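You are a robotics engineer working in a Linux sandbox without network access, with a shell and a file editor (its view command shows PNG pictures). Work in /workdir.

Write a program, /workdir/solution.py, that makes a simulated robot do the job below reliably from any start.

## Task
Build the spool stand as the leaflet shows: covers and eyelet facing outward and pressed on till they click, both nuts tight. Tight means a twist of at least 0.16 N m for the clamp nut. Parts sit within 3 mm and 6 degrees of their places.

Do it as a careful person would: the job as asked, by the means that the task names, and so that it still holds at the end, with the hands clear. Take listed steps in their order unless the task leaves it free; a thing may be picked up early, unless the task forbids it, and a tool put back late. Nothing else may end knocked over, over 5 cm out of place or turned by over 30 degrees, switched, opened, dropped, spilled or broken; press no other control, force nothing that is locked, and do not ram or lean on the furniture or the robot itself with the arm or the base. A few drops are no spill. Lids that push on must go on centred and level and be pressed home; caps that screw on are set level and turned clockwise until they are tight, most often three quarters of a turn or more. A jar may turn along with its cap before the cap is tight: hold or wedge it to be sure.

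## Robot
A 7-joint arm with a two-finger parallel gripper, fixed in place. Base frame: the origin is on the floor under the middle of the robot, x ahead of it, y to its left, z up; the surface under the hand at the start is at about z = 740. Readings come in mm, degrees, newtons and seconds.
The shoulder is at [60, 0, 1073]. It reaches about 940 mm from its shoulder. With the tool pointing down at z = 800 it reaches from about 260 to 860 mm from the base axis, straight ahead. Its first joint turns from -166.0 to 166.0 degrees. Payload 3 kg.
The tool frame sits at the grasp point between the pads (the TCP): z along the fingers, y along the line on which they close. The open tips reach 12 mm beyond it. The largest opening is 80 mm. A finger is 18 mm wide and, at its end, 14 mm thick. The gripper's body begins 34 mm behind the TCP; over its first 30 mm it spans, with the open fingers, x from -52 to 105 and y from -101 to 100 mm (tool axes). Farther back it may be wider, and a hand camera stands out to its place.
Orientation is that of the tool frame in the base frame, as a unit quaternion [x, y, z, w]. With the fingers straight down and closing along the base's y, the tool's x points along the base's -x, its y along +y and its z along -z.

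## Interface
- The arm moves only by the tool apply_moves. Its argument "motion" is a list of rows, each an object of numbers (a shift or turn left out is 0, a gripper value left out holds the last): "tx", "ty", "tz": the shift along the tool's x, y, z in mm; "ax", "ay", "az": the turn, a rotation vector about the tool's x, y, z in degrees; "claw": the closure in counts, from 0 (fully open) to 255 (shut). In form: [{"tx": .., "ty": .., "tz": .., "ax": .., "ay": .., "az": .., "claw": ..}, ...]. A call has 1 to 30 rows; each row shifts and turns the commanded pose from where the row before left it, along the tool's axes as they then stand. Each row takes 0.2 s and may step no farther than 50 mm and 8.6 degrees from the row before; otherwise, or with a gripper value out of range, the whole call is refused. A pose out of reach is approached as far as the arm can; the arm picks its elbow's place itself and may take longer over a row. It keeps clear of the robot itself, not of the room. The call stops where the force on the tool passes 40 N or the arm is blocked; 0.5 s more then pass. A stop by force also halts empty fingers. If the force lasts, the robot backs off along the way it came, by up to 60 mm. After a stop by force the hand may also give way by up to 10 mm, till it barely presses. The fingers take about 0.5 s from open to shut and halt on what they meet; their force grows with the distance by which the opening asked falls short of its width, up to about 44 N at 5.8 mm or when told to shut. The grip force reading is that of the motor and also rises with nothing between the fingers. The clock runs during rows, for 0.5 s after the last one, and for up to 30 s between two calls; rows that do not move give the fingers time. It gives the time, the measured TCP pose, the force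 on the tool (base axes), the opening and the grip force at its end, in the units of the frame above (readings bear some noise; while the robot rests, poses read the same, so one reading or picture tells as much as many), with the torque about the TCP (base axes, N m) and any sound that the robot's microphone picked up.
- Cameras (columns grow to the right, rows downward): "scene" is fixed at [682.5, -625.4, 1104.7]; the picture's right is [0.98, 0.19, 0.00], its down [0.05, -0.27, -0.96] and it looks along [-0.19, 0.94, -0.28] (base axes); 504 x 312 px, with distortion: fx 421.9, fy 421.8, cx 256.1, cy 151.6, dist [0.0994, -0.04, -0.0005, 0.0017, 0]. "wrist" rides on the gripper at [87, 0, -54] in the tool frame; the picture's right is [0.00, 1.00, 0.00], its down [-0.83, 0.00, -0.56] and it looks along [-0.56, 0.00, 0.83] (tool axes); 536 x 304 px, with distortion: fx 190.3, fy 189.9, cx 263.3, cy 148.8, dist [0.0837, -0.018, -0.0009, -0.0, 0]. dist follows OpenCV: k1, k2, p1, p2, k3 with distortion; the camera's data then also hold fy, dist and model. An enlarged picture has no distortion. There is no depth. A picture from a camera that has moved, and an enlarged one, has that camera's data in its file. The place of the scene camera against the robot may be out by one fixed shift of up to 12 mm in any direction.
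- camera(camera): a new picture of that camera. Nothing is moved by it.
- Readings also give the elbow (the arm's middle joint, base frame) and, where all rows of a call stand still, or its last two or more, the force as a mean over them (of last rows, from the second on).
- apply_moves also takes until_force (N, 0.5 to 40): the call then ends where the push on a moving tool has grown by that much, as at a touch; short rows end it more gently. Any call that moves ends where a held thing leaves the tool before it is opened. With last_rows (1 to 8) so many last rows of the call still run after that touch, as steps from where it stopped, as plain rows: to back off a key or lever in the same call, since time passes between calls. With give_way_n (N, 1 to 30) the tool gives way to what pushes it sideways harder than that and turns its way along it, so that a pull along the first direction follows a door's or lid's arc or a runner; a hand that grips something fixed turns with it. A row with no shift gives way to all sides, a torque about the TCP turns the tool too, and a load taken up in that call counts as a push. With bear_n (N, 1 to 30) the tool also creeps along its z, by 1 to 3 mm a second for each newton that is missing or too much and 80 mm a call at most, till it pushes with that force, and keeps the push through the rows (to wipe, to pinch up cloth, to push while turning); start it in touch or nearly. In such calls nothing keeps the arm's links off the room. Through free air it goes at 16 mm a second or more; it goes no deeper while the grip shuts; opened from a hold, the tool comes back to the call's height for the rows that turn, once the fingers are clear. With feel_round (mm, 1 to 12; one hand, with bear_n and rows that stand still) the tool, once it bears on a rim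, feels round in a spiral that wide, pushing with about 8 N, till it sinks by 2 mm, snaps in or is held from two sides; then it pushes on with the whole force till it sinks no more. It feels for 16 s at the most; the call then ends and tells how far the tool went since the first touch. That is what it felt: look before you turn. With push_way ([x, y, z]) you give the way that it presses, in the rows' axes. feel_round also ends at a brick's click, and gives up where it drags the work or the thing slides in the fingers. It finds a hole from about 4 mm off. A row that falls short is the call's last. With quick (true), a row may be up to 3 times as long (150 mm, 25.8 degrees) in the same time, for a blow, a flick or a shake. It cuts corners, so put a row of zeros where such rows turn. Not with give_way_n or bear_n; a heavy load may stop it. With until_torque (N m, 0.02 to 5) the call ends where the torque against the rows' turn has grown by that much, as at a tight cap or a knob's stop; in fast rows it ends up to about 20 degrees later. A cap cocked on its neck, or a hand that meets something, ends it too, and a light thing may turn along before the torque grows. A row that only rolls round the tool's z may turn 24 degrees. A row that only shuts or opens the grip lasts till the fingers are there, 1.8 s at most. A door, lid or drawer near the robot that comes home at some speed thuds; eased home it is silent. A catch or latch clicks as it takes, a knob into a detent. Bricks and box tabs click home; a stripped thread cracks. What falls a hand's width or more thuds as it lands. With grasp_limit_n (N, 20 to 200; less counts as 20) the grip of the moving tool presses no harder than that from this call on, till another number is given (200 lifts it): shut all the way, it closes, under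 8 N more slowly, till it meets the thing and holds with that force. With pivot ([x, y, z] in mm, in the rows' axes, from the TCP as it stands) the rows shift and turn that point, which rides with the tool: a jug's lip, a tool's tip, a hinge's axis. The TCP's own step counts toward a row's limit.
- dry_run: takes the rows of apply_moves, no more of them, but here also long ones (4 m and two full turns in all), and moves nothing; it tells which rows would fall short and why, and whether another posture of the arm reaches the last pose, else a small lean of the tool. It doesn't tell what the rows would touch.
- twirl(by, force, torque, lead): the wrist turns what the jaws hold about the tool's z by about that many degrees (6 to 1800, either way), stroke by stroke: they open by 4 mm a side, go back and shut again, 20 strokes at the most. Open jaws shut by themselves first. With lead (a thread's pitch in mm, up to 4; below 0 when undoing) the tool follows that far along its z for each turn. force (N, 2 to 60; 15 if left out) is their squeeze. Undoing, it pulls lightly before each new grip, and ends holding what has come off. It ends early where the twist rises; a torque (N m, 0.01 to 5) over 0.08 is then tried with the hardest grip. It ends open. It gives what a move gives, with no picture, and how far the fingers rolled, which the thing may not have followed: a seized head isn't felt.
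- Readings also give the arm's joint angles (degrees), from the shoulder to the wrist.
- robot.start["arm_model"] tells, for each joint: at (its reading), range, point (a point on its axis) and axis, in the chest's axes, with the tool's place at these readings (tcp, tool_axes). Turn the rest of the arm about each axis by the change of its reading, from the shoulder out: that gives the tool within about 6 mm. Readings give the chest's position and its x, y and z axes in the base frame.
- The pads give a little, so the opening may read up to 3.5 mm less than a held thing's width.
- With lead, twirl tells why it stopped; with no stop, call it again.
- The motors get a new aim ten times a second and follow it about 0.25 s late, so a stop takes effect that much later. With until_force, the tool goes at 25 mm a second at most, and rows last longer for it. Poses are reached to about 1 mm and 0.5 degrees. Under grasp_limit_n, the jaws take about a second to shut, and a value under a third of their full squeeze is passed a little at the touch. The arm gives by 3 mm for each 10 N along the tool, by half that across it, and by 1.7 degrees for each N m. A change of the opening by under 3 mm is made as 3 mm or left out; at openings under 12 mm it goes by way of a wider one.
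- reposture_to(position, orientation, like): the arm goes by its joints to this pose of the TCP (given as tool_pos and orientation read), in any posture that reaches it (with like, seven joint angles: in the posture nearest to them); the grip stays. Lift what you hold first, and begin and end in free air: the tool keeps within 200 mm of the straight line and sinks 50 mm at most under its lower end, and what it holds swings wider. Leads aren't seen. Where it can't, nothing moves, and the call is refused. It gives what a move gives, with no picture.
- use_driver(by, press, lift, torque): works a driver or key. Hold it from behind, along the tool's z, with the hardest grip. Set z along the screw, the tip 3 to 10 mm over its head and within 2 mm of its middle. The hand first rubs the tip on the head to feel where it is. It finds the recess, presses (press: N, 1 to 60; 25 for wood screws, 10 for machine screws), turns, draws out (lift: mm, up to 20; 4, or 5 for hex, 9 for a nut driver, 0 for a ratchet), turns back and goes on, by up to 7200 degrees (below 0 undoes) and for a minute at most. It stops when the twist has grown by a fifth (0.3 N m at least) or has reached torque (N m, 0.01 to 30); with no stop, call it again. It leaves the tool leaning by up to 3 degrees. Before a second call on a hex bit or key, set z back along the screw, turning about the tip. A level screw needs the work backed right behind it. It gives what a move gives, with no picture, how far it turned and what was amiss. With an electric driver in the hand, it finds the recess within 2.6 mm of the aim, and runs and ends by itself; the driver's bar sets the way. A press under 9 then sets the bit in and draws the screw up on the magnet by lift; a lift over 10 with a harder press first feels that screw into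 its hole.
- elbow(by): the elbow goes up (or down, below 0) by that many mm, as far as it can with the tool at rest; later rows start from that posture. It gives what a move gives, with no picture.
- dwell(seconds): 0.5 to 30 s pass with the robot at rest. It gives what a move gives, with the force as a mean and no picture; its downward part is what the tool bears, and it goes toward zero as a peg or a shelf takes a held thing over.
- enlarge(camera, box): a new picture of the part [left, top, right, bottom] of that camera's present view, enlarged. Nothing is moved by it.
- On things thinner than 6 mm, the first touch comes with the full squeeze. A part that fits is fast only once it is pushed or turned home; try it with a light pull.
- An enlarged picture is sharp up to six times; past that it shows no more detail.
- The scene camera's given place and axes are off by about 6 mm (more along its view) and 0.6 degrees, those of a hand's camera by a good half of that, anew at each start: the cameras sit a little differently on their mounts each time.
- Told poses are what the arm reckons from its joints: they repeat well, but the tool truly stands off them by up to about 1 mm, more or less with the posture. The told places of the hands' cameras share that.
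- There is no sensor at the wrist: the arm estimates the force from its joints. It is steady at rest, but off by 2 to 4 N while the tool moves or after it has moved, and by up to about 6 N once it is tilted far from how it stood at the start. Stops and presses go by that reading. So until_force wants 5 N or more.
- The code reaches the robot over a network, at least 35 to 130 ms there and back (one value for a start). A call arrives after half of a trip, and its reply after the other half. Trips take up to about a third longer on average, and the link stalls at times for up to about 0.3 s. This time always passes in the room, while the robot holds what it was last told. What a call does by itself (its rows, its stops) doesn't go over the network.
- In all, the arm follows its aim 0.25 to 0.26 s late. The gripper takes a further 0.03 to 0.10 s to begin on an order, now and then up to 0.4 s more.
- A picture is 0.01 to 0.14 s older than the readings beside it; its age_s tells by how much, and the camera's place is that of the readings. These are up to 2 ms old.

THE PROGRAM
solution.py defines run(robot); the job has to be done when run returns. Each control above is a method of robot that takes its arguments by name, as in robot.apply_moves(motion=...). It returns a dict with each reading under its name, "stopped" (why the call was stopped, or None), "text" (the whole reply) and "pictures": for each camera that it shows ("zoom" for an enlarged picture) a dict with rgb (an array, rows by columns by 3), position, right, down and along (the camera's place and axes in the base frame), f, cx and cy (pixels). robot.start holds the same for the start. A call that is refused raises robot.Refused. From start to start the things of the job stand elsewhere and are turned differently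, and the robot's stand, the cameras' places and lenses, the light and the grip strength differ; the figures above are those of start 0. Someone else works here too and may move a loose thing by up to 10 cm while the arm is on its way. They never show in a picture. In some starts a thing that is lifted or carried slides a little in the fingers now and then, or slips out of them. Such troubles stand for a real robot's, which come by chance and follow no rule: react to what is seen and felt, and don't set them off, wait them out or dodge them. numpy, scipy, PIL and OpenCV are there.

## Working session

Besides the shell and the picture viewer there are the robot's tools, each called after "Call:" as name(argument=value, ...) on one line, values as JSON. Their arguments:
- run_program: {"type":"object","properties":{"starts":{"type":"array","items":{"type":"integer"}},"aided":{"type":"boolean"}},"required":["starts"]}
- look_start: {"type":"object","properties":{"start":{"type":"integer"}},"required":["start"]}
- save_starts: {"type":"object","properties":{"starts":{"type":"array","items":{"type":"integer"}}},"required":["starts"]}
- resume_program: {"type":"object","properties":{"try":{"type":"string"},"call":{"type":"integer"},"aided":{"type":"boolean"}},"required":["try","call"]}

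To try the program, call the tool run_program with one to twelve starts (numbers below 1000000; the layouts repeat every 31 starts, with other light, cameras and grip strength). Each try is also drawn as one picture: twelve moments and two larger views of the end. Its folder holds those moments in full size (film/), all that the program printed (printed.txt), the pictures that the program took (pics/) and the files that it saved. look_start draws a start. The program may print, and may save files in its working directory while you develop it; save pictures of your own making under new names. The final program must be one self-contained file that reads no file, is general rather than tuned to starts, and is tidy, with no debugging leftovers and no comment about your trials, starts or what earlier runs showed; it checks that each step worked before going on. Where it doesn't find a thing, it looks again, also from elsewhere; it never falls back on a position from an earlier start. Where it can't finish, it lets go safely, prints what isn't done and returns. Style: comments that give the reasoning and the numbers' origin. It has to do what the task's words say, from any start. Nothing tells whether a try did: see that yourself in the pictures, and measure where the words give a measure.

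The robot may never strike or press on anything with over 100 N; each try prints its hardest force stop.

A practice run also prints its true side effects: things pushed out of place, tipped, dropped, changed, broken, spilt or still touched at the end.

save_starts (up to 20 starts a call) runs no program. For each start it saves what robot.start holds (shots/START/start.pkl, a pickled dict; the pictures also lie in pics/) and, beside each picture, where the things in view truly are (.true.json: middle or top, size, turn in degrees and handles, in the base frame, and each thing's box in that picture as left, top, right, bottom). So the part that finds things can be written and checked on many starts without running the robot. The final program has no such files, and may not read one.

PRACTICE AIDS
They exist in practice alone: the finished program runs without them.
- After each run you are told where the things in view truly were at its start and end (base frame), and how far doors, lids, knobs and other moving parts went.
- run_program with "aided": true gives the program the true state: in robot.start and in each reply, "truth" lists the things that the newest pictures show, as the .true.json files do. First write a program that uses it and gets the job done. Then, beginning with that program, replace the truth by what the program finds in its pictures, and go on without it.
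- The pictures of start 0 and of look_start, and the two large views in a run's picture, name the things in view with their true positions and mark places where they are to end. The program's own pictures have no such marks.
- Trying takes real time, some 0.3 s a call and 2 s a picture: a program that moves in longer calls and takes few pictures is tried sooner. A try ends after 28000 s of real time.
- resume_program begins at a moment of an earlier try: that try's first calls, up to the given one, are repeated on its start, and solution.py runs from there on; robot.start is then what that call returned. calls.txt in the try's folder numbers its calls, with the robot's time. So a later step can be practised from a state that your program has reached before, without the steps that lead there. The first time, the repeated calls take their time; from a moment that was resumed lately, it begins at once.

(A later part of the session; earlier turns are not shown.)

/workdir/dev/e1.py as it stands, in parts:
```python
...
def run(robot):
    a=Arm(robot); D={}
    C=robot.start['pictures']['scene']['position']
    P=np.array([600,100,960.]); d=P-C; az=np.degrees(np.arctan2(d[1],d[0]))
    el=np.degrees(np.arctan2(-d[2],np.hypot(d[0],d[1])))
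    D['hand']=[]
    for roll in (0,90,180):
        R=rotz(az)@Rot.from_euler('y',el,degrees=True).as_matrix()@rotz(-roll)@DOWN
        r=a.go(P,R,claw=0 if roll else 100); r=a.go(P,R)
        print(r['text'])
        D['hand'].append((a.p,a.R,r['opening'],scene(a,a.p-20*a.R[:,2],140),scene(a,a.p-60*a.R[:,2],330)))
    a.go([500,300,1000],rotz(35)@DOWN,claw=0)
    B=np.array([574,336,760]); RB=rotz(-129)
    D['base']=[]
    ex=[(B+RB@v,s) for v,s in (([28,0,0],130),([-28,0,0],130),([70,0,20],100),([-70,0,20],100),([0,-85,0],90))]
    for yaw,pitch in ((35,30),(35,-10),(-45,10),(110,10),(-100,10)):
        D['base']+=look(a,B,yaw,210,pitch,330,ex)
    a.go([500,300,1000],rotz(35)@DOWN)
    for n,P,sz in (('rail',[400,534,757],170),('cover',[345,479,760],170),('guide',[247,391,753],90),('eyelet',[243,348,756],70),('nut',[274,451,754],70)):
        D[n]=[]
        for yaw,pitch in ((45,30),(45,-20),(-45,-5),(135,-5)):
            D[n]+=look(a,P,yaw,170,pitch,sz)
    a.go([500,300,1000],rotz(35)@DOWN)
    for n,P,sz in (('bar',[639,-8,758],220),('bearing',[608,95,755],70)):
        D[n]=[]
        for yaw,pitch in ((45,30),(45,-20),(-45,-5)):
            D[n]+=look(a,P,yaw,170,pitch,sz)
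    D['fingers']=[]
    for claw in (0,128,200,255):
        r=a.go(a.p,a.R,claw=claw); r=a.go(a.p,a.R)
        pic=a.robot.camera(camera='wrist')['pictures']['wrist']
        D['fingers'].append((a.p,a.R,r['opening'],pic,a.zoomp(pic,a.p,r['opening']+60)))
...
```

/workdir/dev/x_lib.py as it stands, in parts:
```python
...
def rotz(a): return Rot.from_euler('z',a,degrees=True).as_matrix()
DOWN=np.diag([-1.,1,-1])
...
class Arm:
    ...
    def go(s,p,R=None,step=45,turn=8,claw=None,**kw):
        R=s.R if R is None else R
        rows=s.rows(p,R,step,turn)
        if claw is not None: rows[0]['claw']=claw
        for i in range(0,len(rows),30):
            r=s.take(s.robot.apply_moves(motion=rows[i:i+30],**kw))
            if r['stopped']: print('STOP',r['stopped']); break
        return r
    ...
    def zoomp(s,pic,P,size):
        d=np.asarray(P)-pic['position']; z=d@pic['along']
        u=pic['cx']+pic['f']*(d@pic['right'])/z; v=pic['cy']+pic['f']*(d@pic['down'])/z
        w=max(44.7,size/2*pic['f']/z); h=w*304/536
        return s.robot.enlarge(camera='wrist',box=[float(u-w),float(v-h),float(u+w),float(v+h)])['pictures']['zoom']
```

View /workdir/pics/a.png

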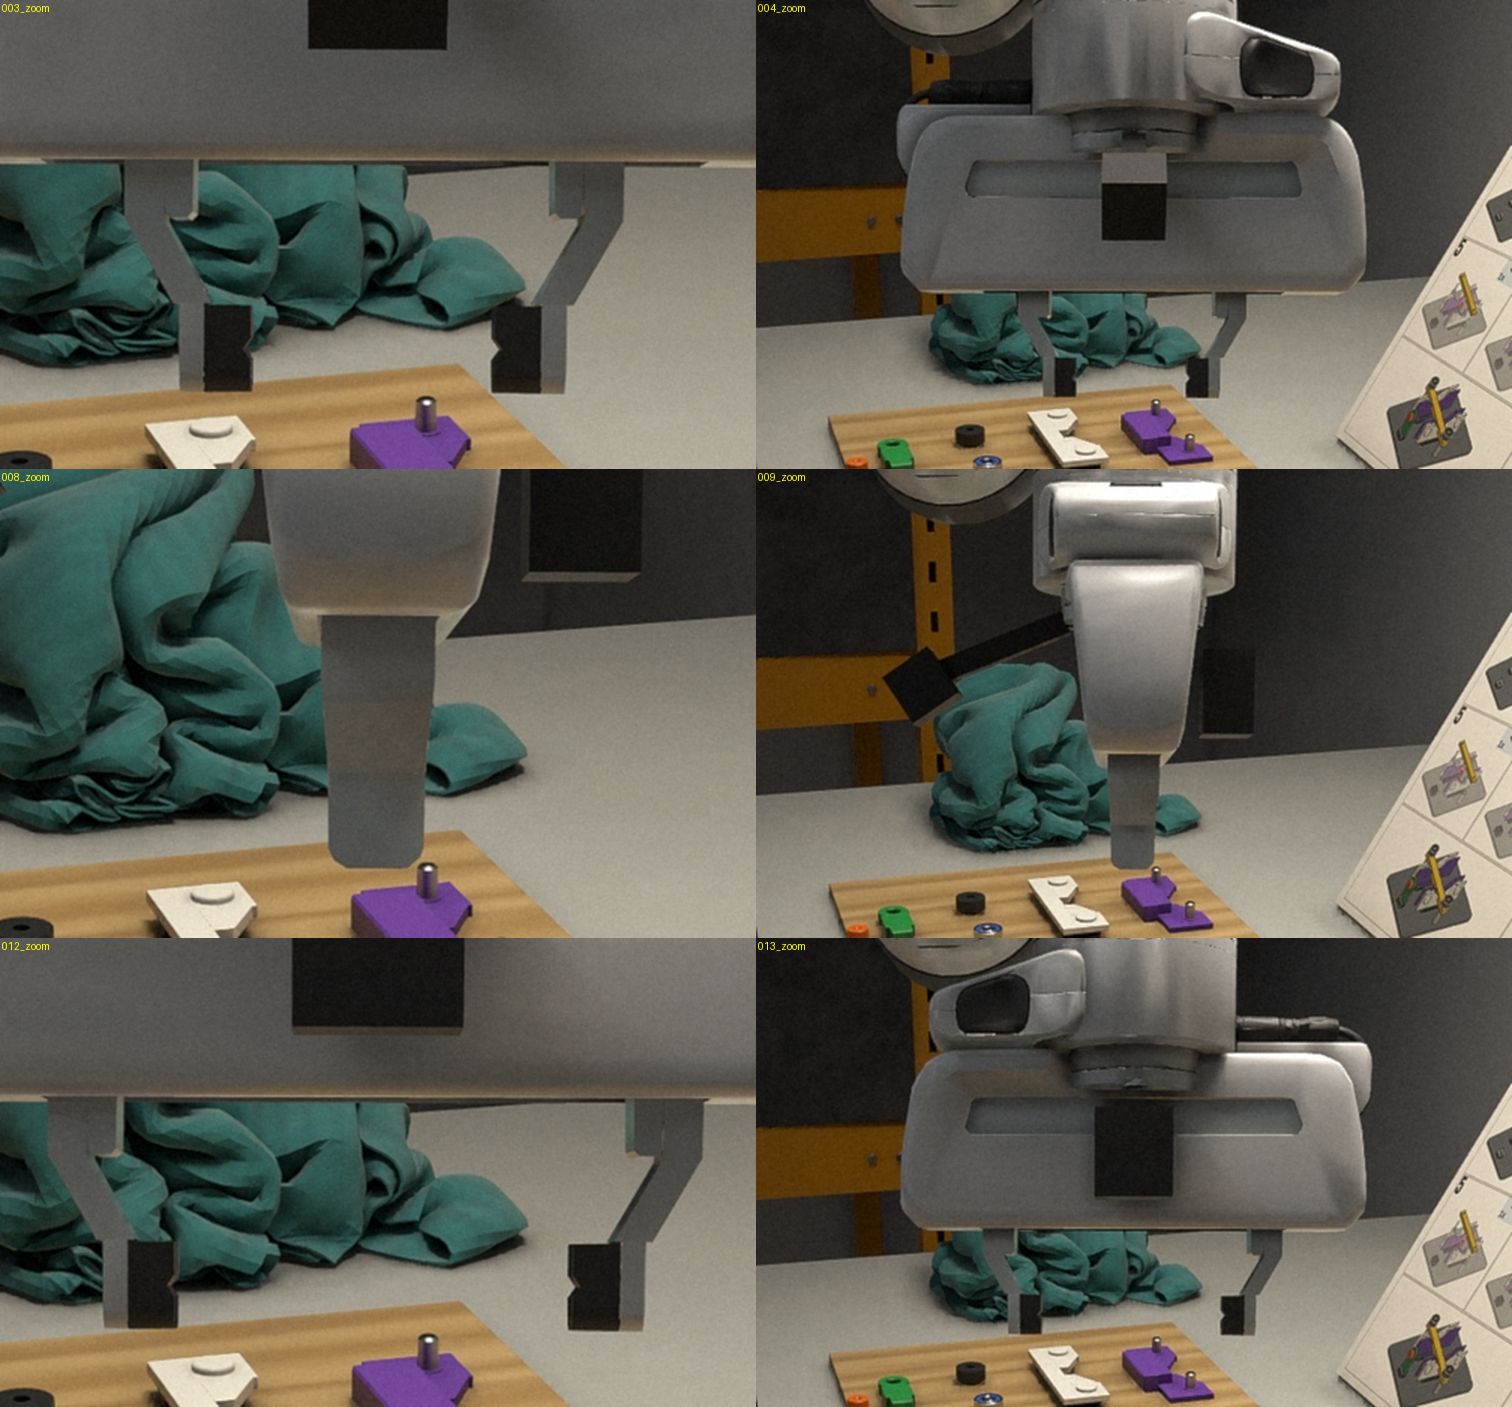

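```bash
cd /workdir/dev; python3 - <<'E'
s=open('e1.py').read()
s=s.replace("((35,30),(35,-10),(-45,10),(110,10),(-100,10))","((35,30),(35,-10),(-55,10),(35,10),(125,10),(200,5))")
s=s.replace("    a.go([500,300,1000],rotz(35)@DOWN)\n    for n,P,sz in (('rail'","    a.go([500,300,950],rotz(100)@DOWN)\n    for n,P,sz in (('rail'")
s=s.replace("((45,30),(45,-20),(-45,-5),(135,-5))","((135,-5),(45,30),(45,-20),(-35,-5),(45,10))")
s=s.replace("[608,95,755]","[616,99,755]")
s=s.replace("for roll in (0,90,180):","for roll in ():")
open('e1.py','w').write(s)
s=open('x_lib.py').read()
s=s.replace("        return s.robot.enlarge(","        w=min(w,268);h=min(h,152);u=np.clip(u,w,536-w);v=np.clip(v,h,304-h)\n        return s.robot.enlarge(")
open('x_lib.py','w').write(s)
E
cat x_lib.py e1.py > ../solution.py
```

```text
(no output)
```

Call:
run_program(starts=[10])

```text
start 10: the program ran to its end; ended at 116 s after 160 calls; force stops 0; side effects: none; picture: runs/007_start10/film.png
truly, at the start (base frame, mm): spool stand base middle [574.0, 336.0, 767.0], turned -129.0 degrees; roller rail middle [400.0, 534.0, 757.0], turned -45.0 degrees; roller bearing middle [359.0, 366.0, 755.0], turned -45.0 degrees; roller bearing middle [320.0, 405.0, 755.0], turned -45.0 degrees; roller rail middle [782.0, 145.0, 757.0], turned -43.0 degrees; roller bearing middle [616.0, 99.0, 755.0], turned -43.0 degrees; roller bearing middle [656.0, 61.0, 755.0], turned -43.0 degrees; clamp bar middle [639.0, -8.0, 758.0], turned -43.0 degrees; filament guide middle [247.0, 391.0, 753.0], turned 45.0 degrees; rail cover middle [345.0, 480.0, 760.0], turned -45.0 degrees; clamp nut middle [274.0, 451.0, 754.0], turned -45.0 degrees; rail cover middle [730.0, 89.0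, 760.0], turned -43.0 degrees; clamp nut middle [740.0, 14.0, 754.0], turned 172.0 degrees; guide eyelet middle [243.0, 348.0, 756.0], turned 43.0 degrees; stand rail board middle [331.0, 465.0, 748.0], turned -45.0 degrees; teal t-shirt middle [176.0, 709.0, 784.0], its own corners (two of the hem, then the upper outer ends) [[248.0, 648.0, 743.0], [155.0, 703.0, 742.0], [324.0, 743.0, 752.0], [183.0, 618.0, 741.0]], the middle of its top edge [121.0, 810.0, 745.0], 12% lying open
truly, at the end (base frame, mm): spool stand base middle [574.0, 336.0, 767.0], turned -129.0 degrees; roller rail middle [782.0, 145.0, 757.0], turned -43.0 degrees; roller bearing middle [616.0, 99.0, 755.0], turned -43.0 degrees; roller bearing middle [656.0, 61.0, 755.0], turned -43.0 degrees; clamp bar middle [639.0, -8.0, 758.0], turned -43.0 degrees; filament guide middle [247.0, 391.0, 753.0], turned 45.0 degrees; rail cover middle [730.0, 89.0, 760.0], turned -43.0 degrees; clamp nut middle [740.0, 14.0, 754.0], turned 172.0 degrees; guide eyelet middle [243.0, 348.0, 756.0], turned 43.0 degrees; stand clamp board middle [716.0, 74.0, 748.0], turned -43.0 degrees; spool stand leaflet middle [729.0, 533.0, 873.0], turned -47.0 degrees
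```

```bash
ls /workdir/runs/007*
```

```text
calls.txt
film
film.png
meas.pkl
pics
printed.txt
solution.py
```

```bash
cd /workdir/dev; cat > rect.py <<'E'
import numpy as np, cv2, pickle
from x_lib import rotz
def proj(pic,P):
    d=P-pic['position']; z=d@pic['along']
    return np.stack([pic['cx']+pic['f']*(d@pic['right'])/z, pic['cy']+pic['f']*(d@pic['down'])/z],-1)
def rect(pic,o,ex,ey,w,h,s=8,grid=10,gamma=0.6):
    u,v=np.meshgrid(np.arange(-w*s,w*s)/s,-np.arange(-h*s,h*s)/s)
    P=np.asarray(o,float)+u[...,None]*np.asarray(ex)+v[...,None]*np.asarray(ey)
    q=proj(pic,P).astype(np.float32)
    im=cv2.remap(pic['rgb'],q[...,0],q[...,1],cv2.INTER_CUBIC)
    im=(255*(im/255.)**gamma).astype(np.uint8)
    for x in range(-(w//grid)*grid,w+1,grid):
        for y in range(-(h//grid)*grid,h+1,grid):
            cv2.drawMarker(im,(int((x+w)*s),int((h-y)*s)),(255,0,0) if x and y else (0,255,255),cv2.MARKER_CROSS,5,1)
    return im
def save(ims,f='/workdir/pics/a.png'):
    w=max(i.shape[1] for i in ims)
    cv2.imwrite(f,np.vstack([np.pad(i,((0,0),(0,w-i.shape[1]),(0,0))) for i in ims])[...,::-1])
E
python3 - <<'E'
from rect import *
D=pickle.load(open('../runs/007_start10/meas.pkl','rb'))
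R=rotz(-45)
a=[rect(D['rail'][i],[400,534,754],R[:,0],R[:,1],65,32,7) for i in (1,2,0,3)]
b=[rect(D['cover'][i],[345,480,762],R[:,0],R[:,1],65,32,7) for i in (1,2,0,3)]
save([np.hstack([x,y]) for x,y in zip(a,b)])
E
```

```text
(no output)
```

View /workdir/pics/a.png

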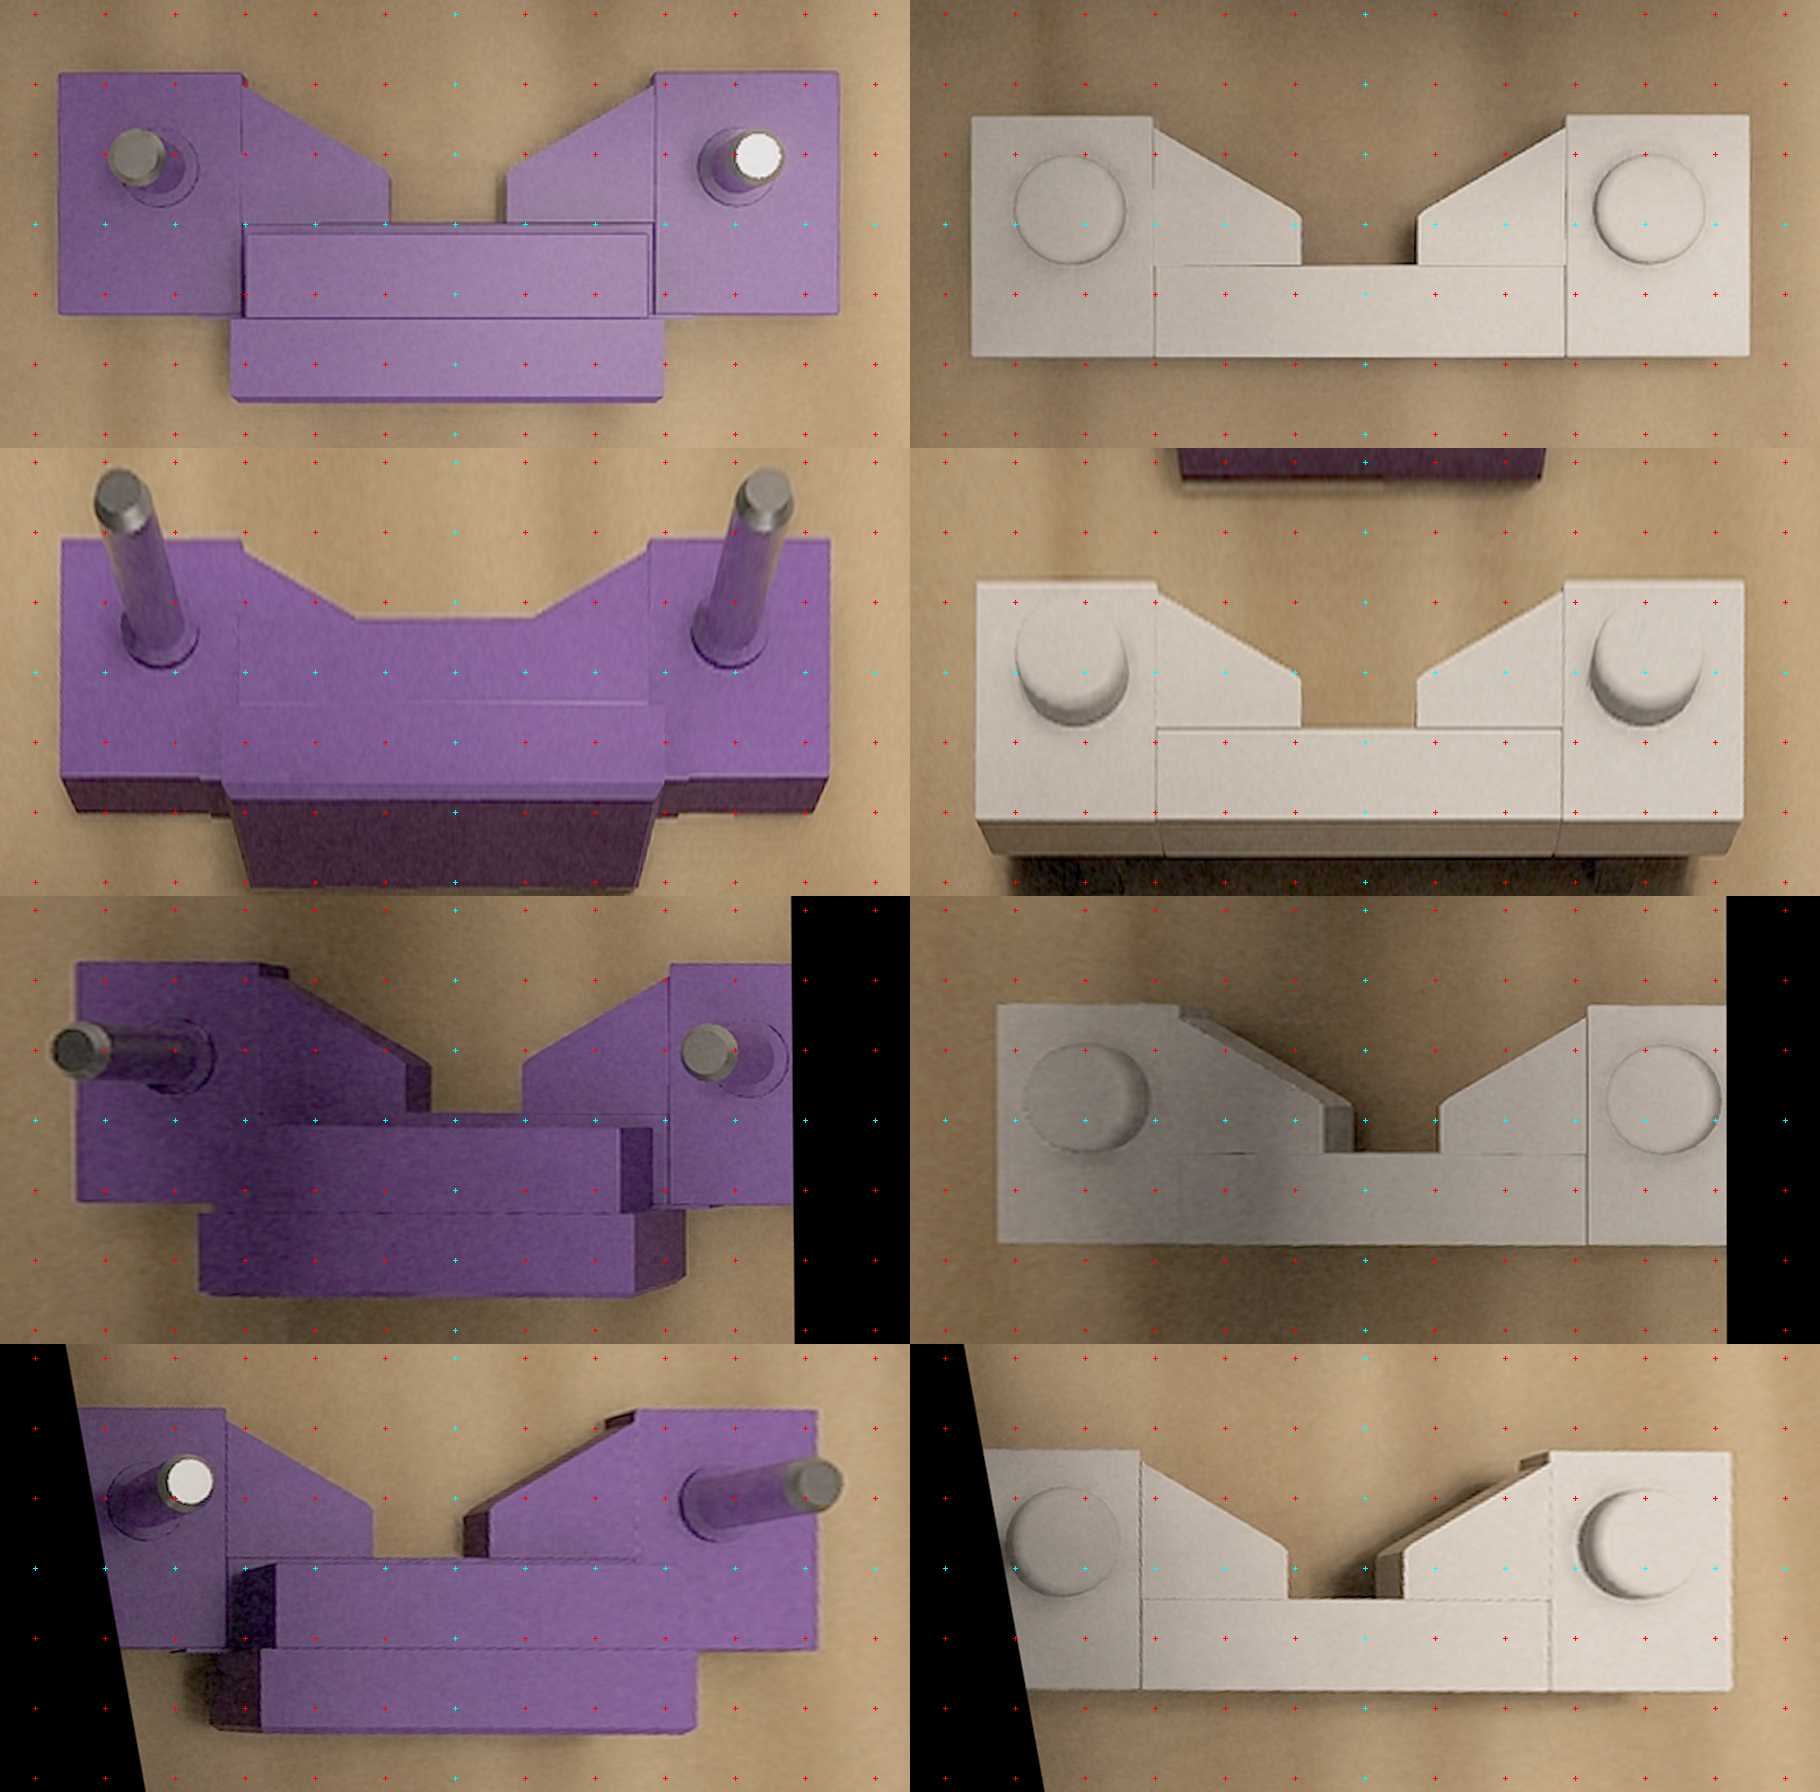

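```bash
cd /workdir/dev; python3 - <<'E'
from rect import *
D=pickle.load(open('../runs/007_start10/meas.pkl','rb'))
R=rotz(-129)
B=np.array([574,336,0.])
top=rect(D['base'][0],B+[0,0,758],R[:,1],-R[:,0],110,90,4,gamma=.5)
g=lambda im:(255*(im/255.)**.5).astype(np.uint8)
z=[g(D['base'][i]['rgb']) for i in (1,5,7,9,11,14)]
R=rotz(45)
a=[rect(D['guide'][i],[247,391,758],R[:,1],-R[:,0],35,18,8) for i in (1,2,3)]
R=rotz(-43)
bar=rect(D['bar'][0],[639,-8,762],R[:,0],R[:,1],90,15,8)
top=np.pad(top,((0,912-top.shape[0]),(0,0),(0,0)))
save([np.hstack([top,np.vstack(z[:3]),np.vstack(z[3:])]),np.hstack(a),bar,np.hstack([g(D[n][i]['rgb']) for n,i in (('eyelet',2),('nut',2),('bearing',1))])])
E
```

```text
Traceback (most recent call last):
  File "<stdin>", line 13, in <module>
ValueError: all the input array dimensions except for the concatenation axis must match exactly, but along dimension 0, the array at index 0 has size 912 and the array at index 1 has size 918
```

View /workdir/pics/a.png

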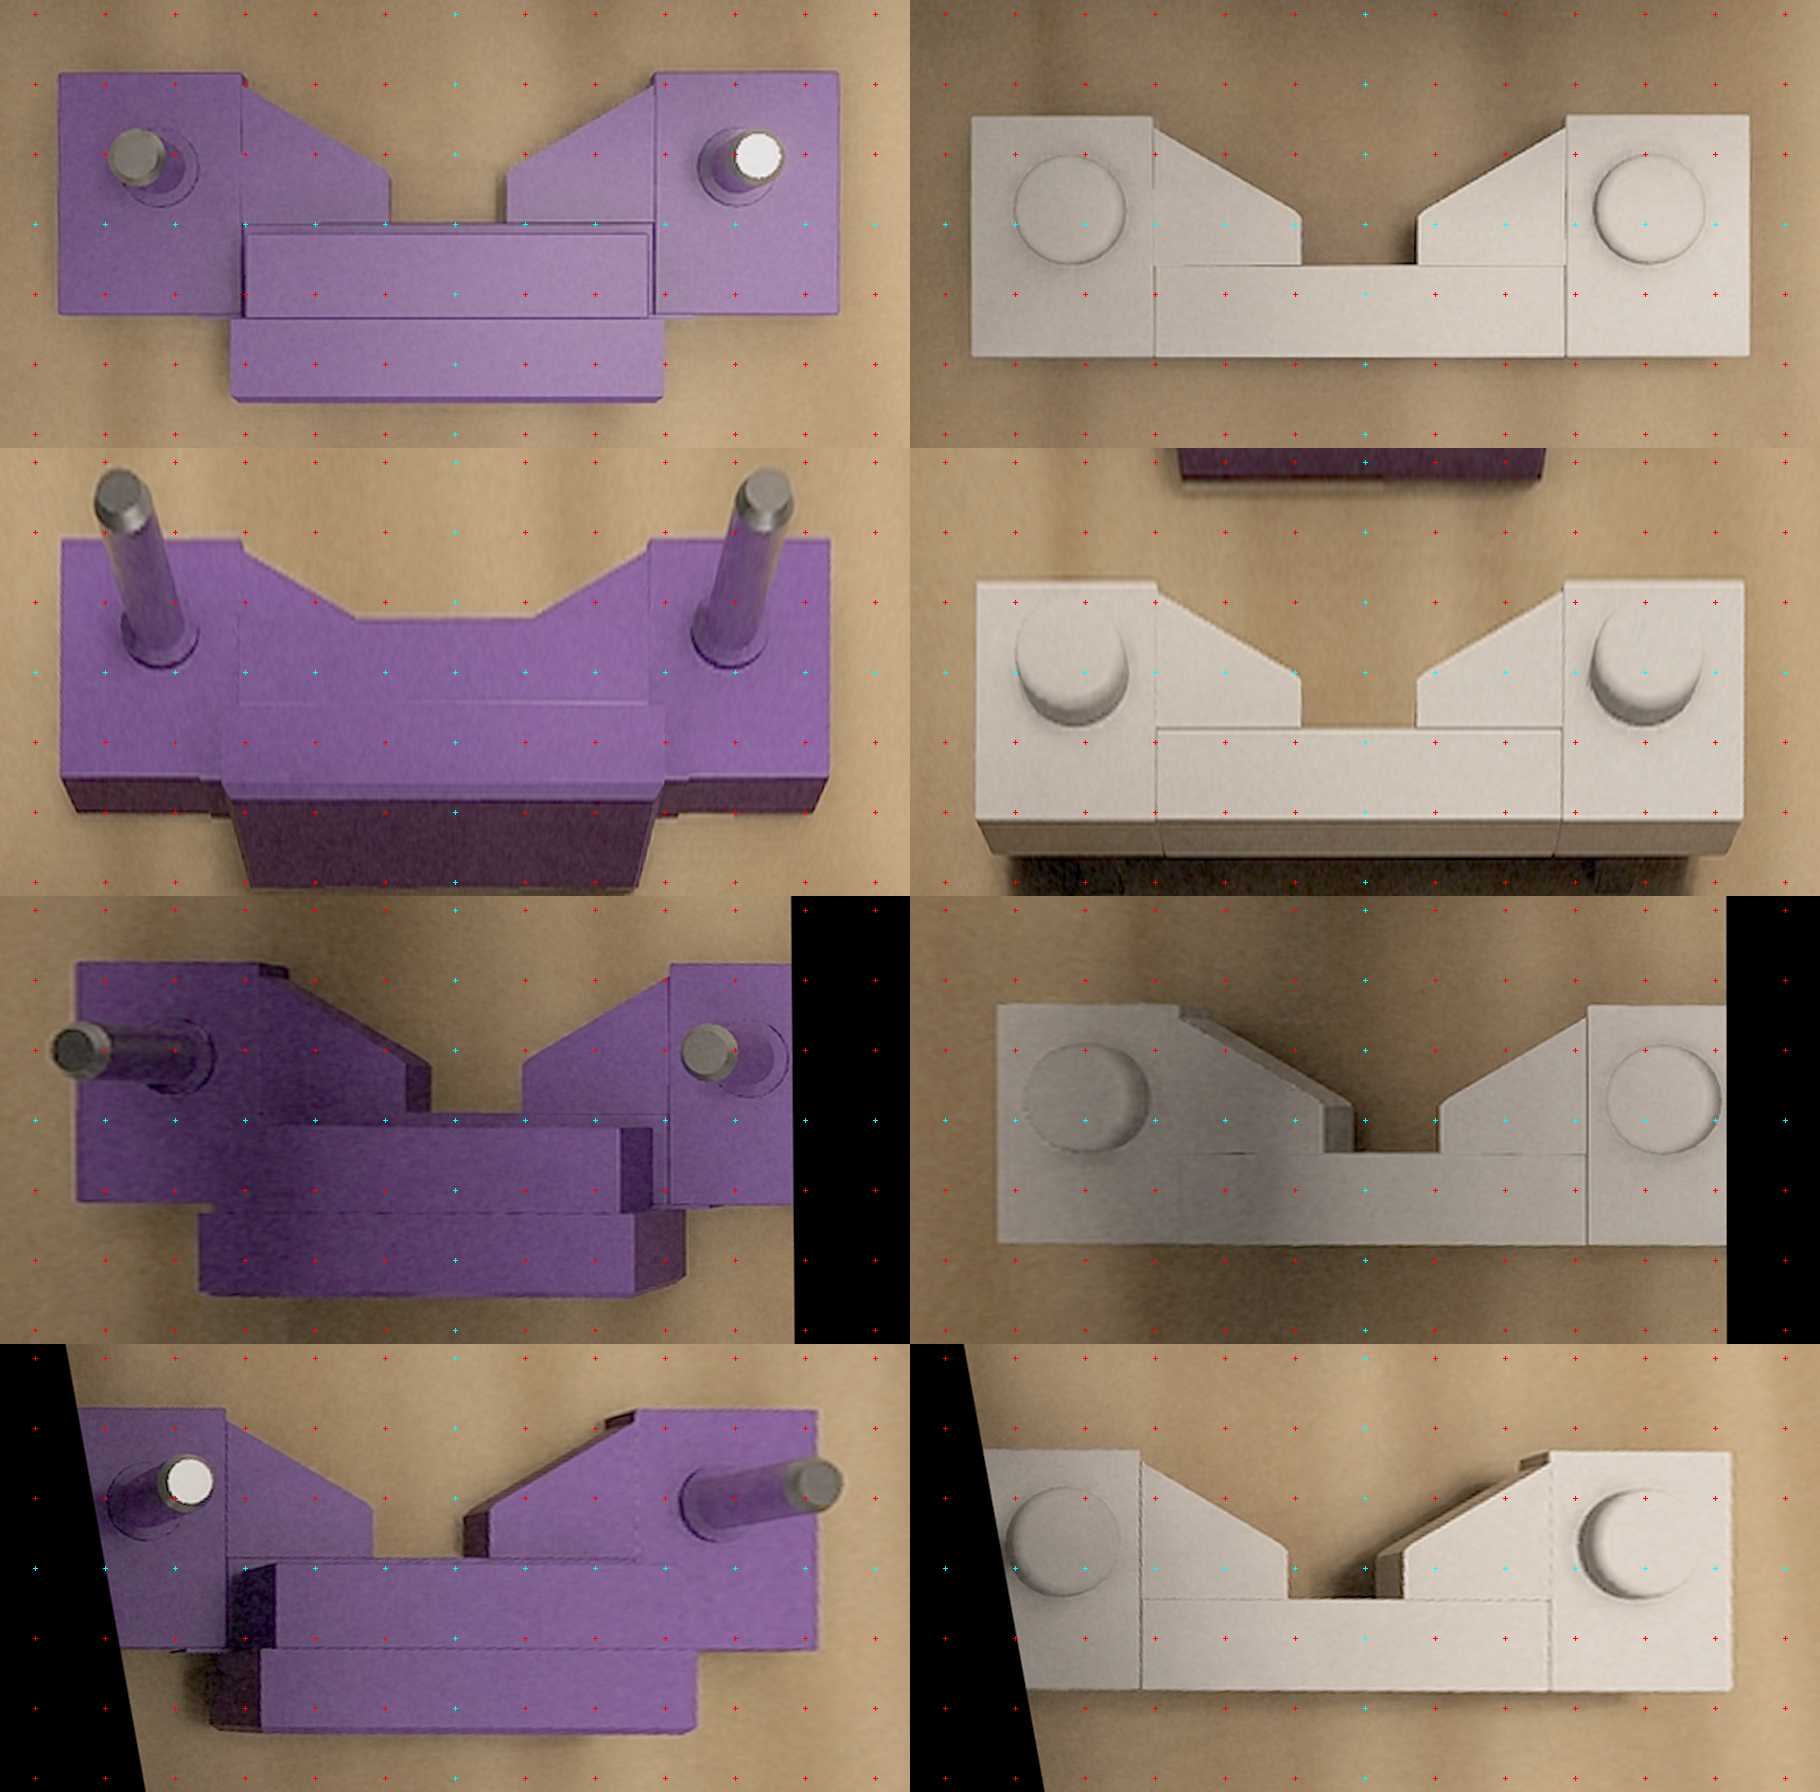

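```bash
cd /workdir/dev; cat >> rect.py <<'E'
def H(ims):
    h=max(i.shape[0] for i in ims); return np.hstack([np.pad(i,((0,h-i.shape[0]),(0,0),(0,0))) for i in ims])
def V(ims):
    w=max(i.shape[1] for i in ims); return np.vstack([np.pad(i,((0,0),(0,w-i.shape[1]),(0,0))) for i in ims])
def g(im,e=.5): return (255*(im/255.)**e).astype(np.uint8)
E
python3 - <<'E'
from rect import *
D=pickle.load(open('../runs/007_start10/meas.pkl','rb'))
R=rotz(-129)
B=np.array([574,336,0.])
top=rect(D['base'][0],B+[0,0,758],R[:,1],-R[:,0],110,90,4,gamma=.5)
z=[g(D['base'][i]['rgb']) for i in (1,5,7,9,11,14)]
R=rotz(45)
a=[rect(D['guide'][i],[247,391,758],R[:,1],-R[:,0],35,18,8) for i in (1,2,3)]
R=rotz(-43)
bar=rect(D['bar'][0],[639,-8,762],R[:,0],R[:,1],90,15,8)
save([H([top,V(z[:3]),V(z[3:])]),H(a),bar,H([g(D[n][i]['rgb']) for n,i in (('eyelet',2),('nut',2),('bearing',1))])],'/workdir/pics/b.png')
E
```

```text
(no output)
```

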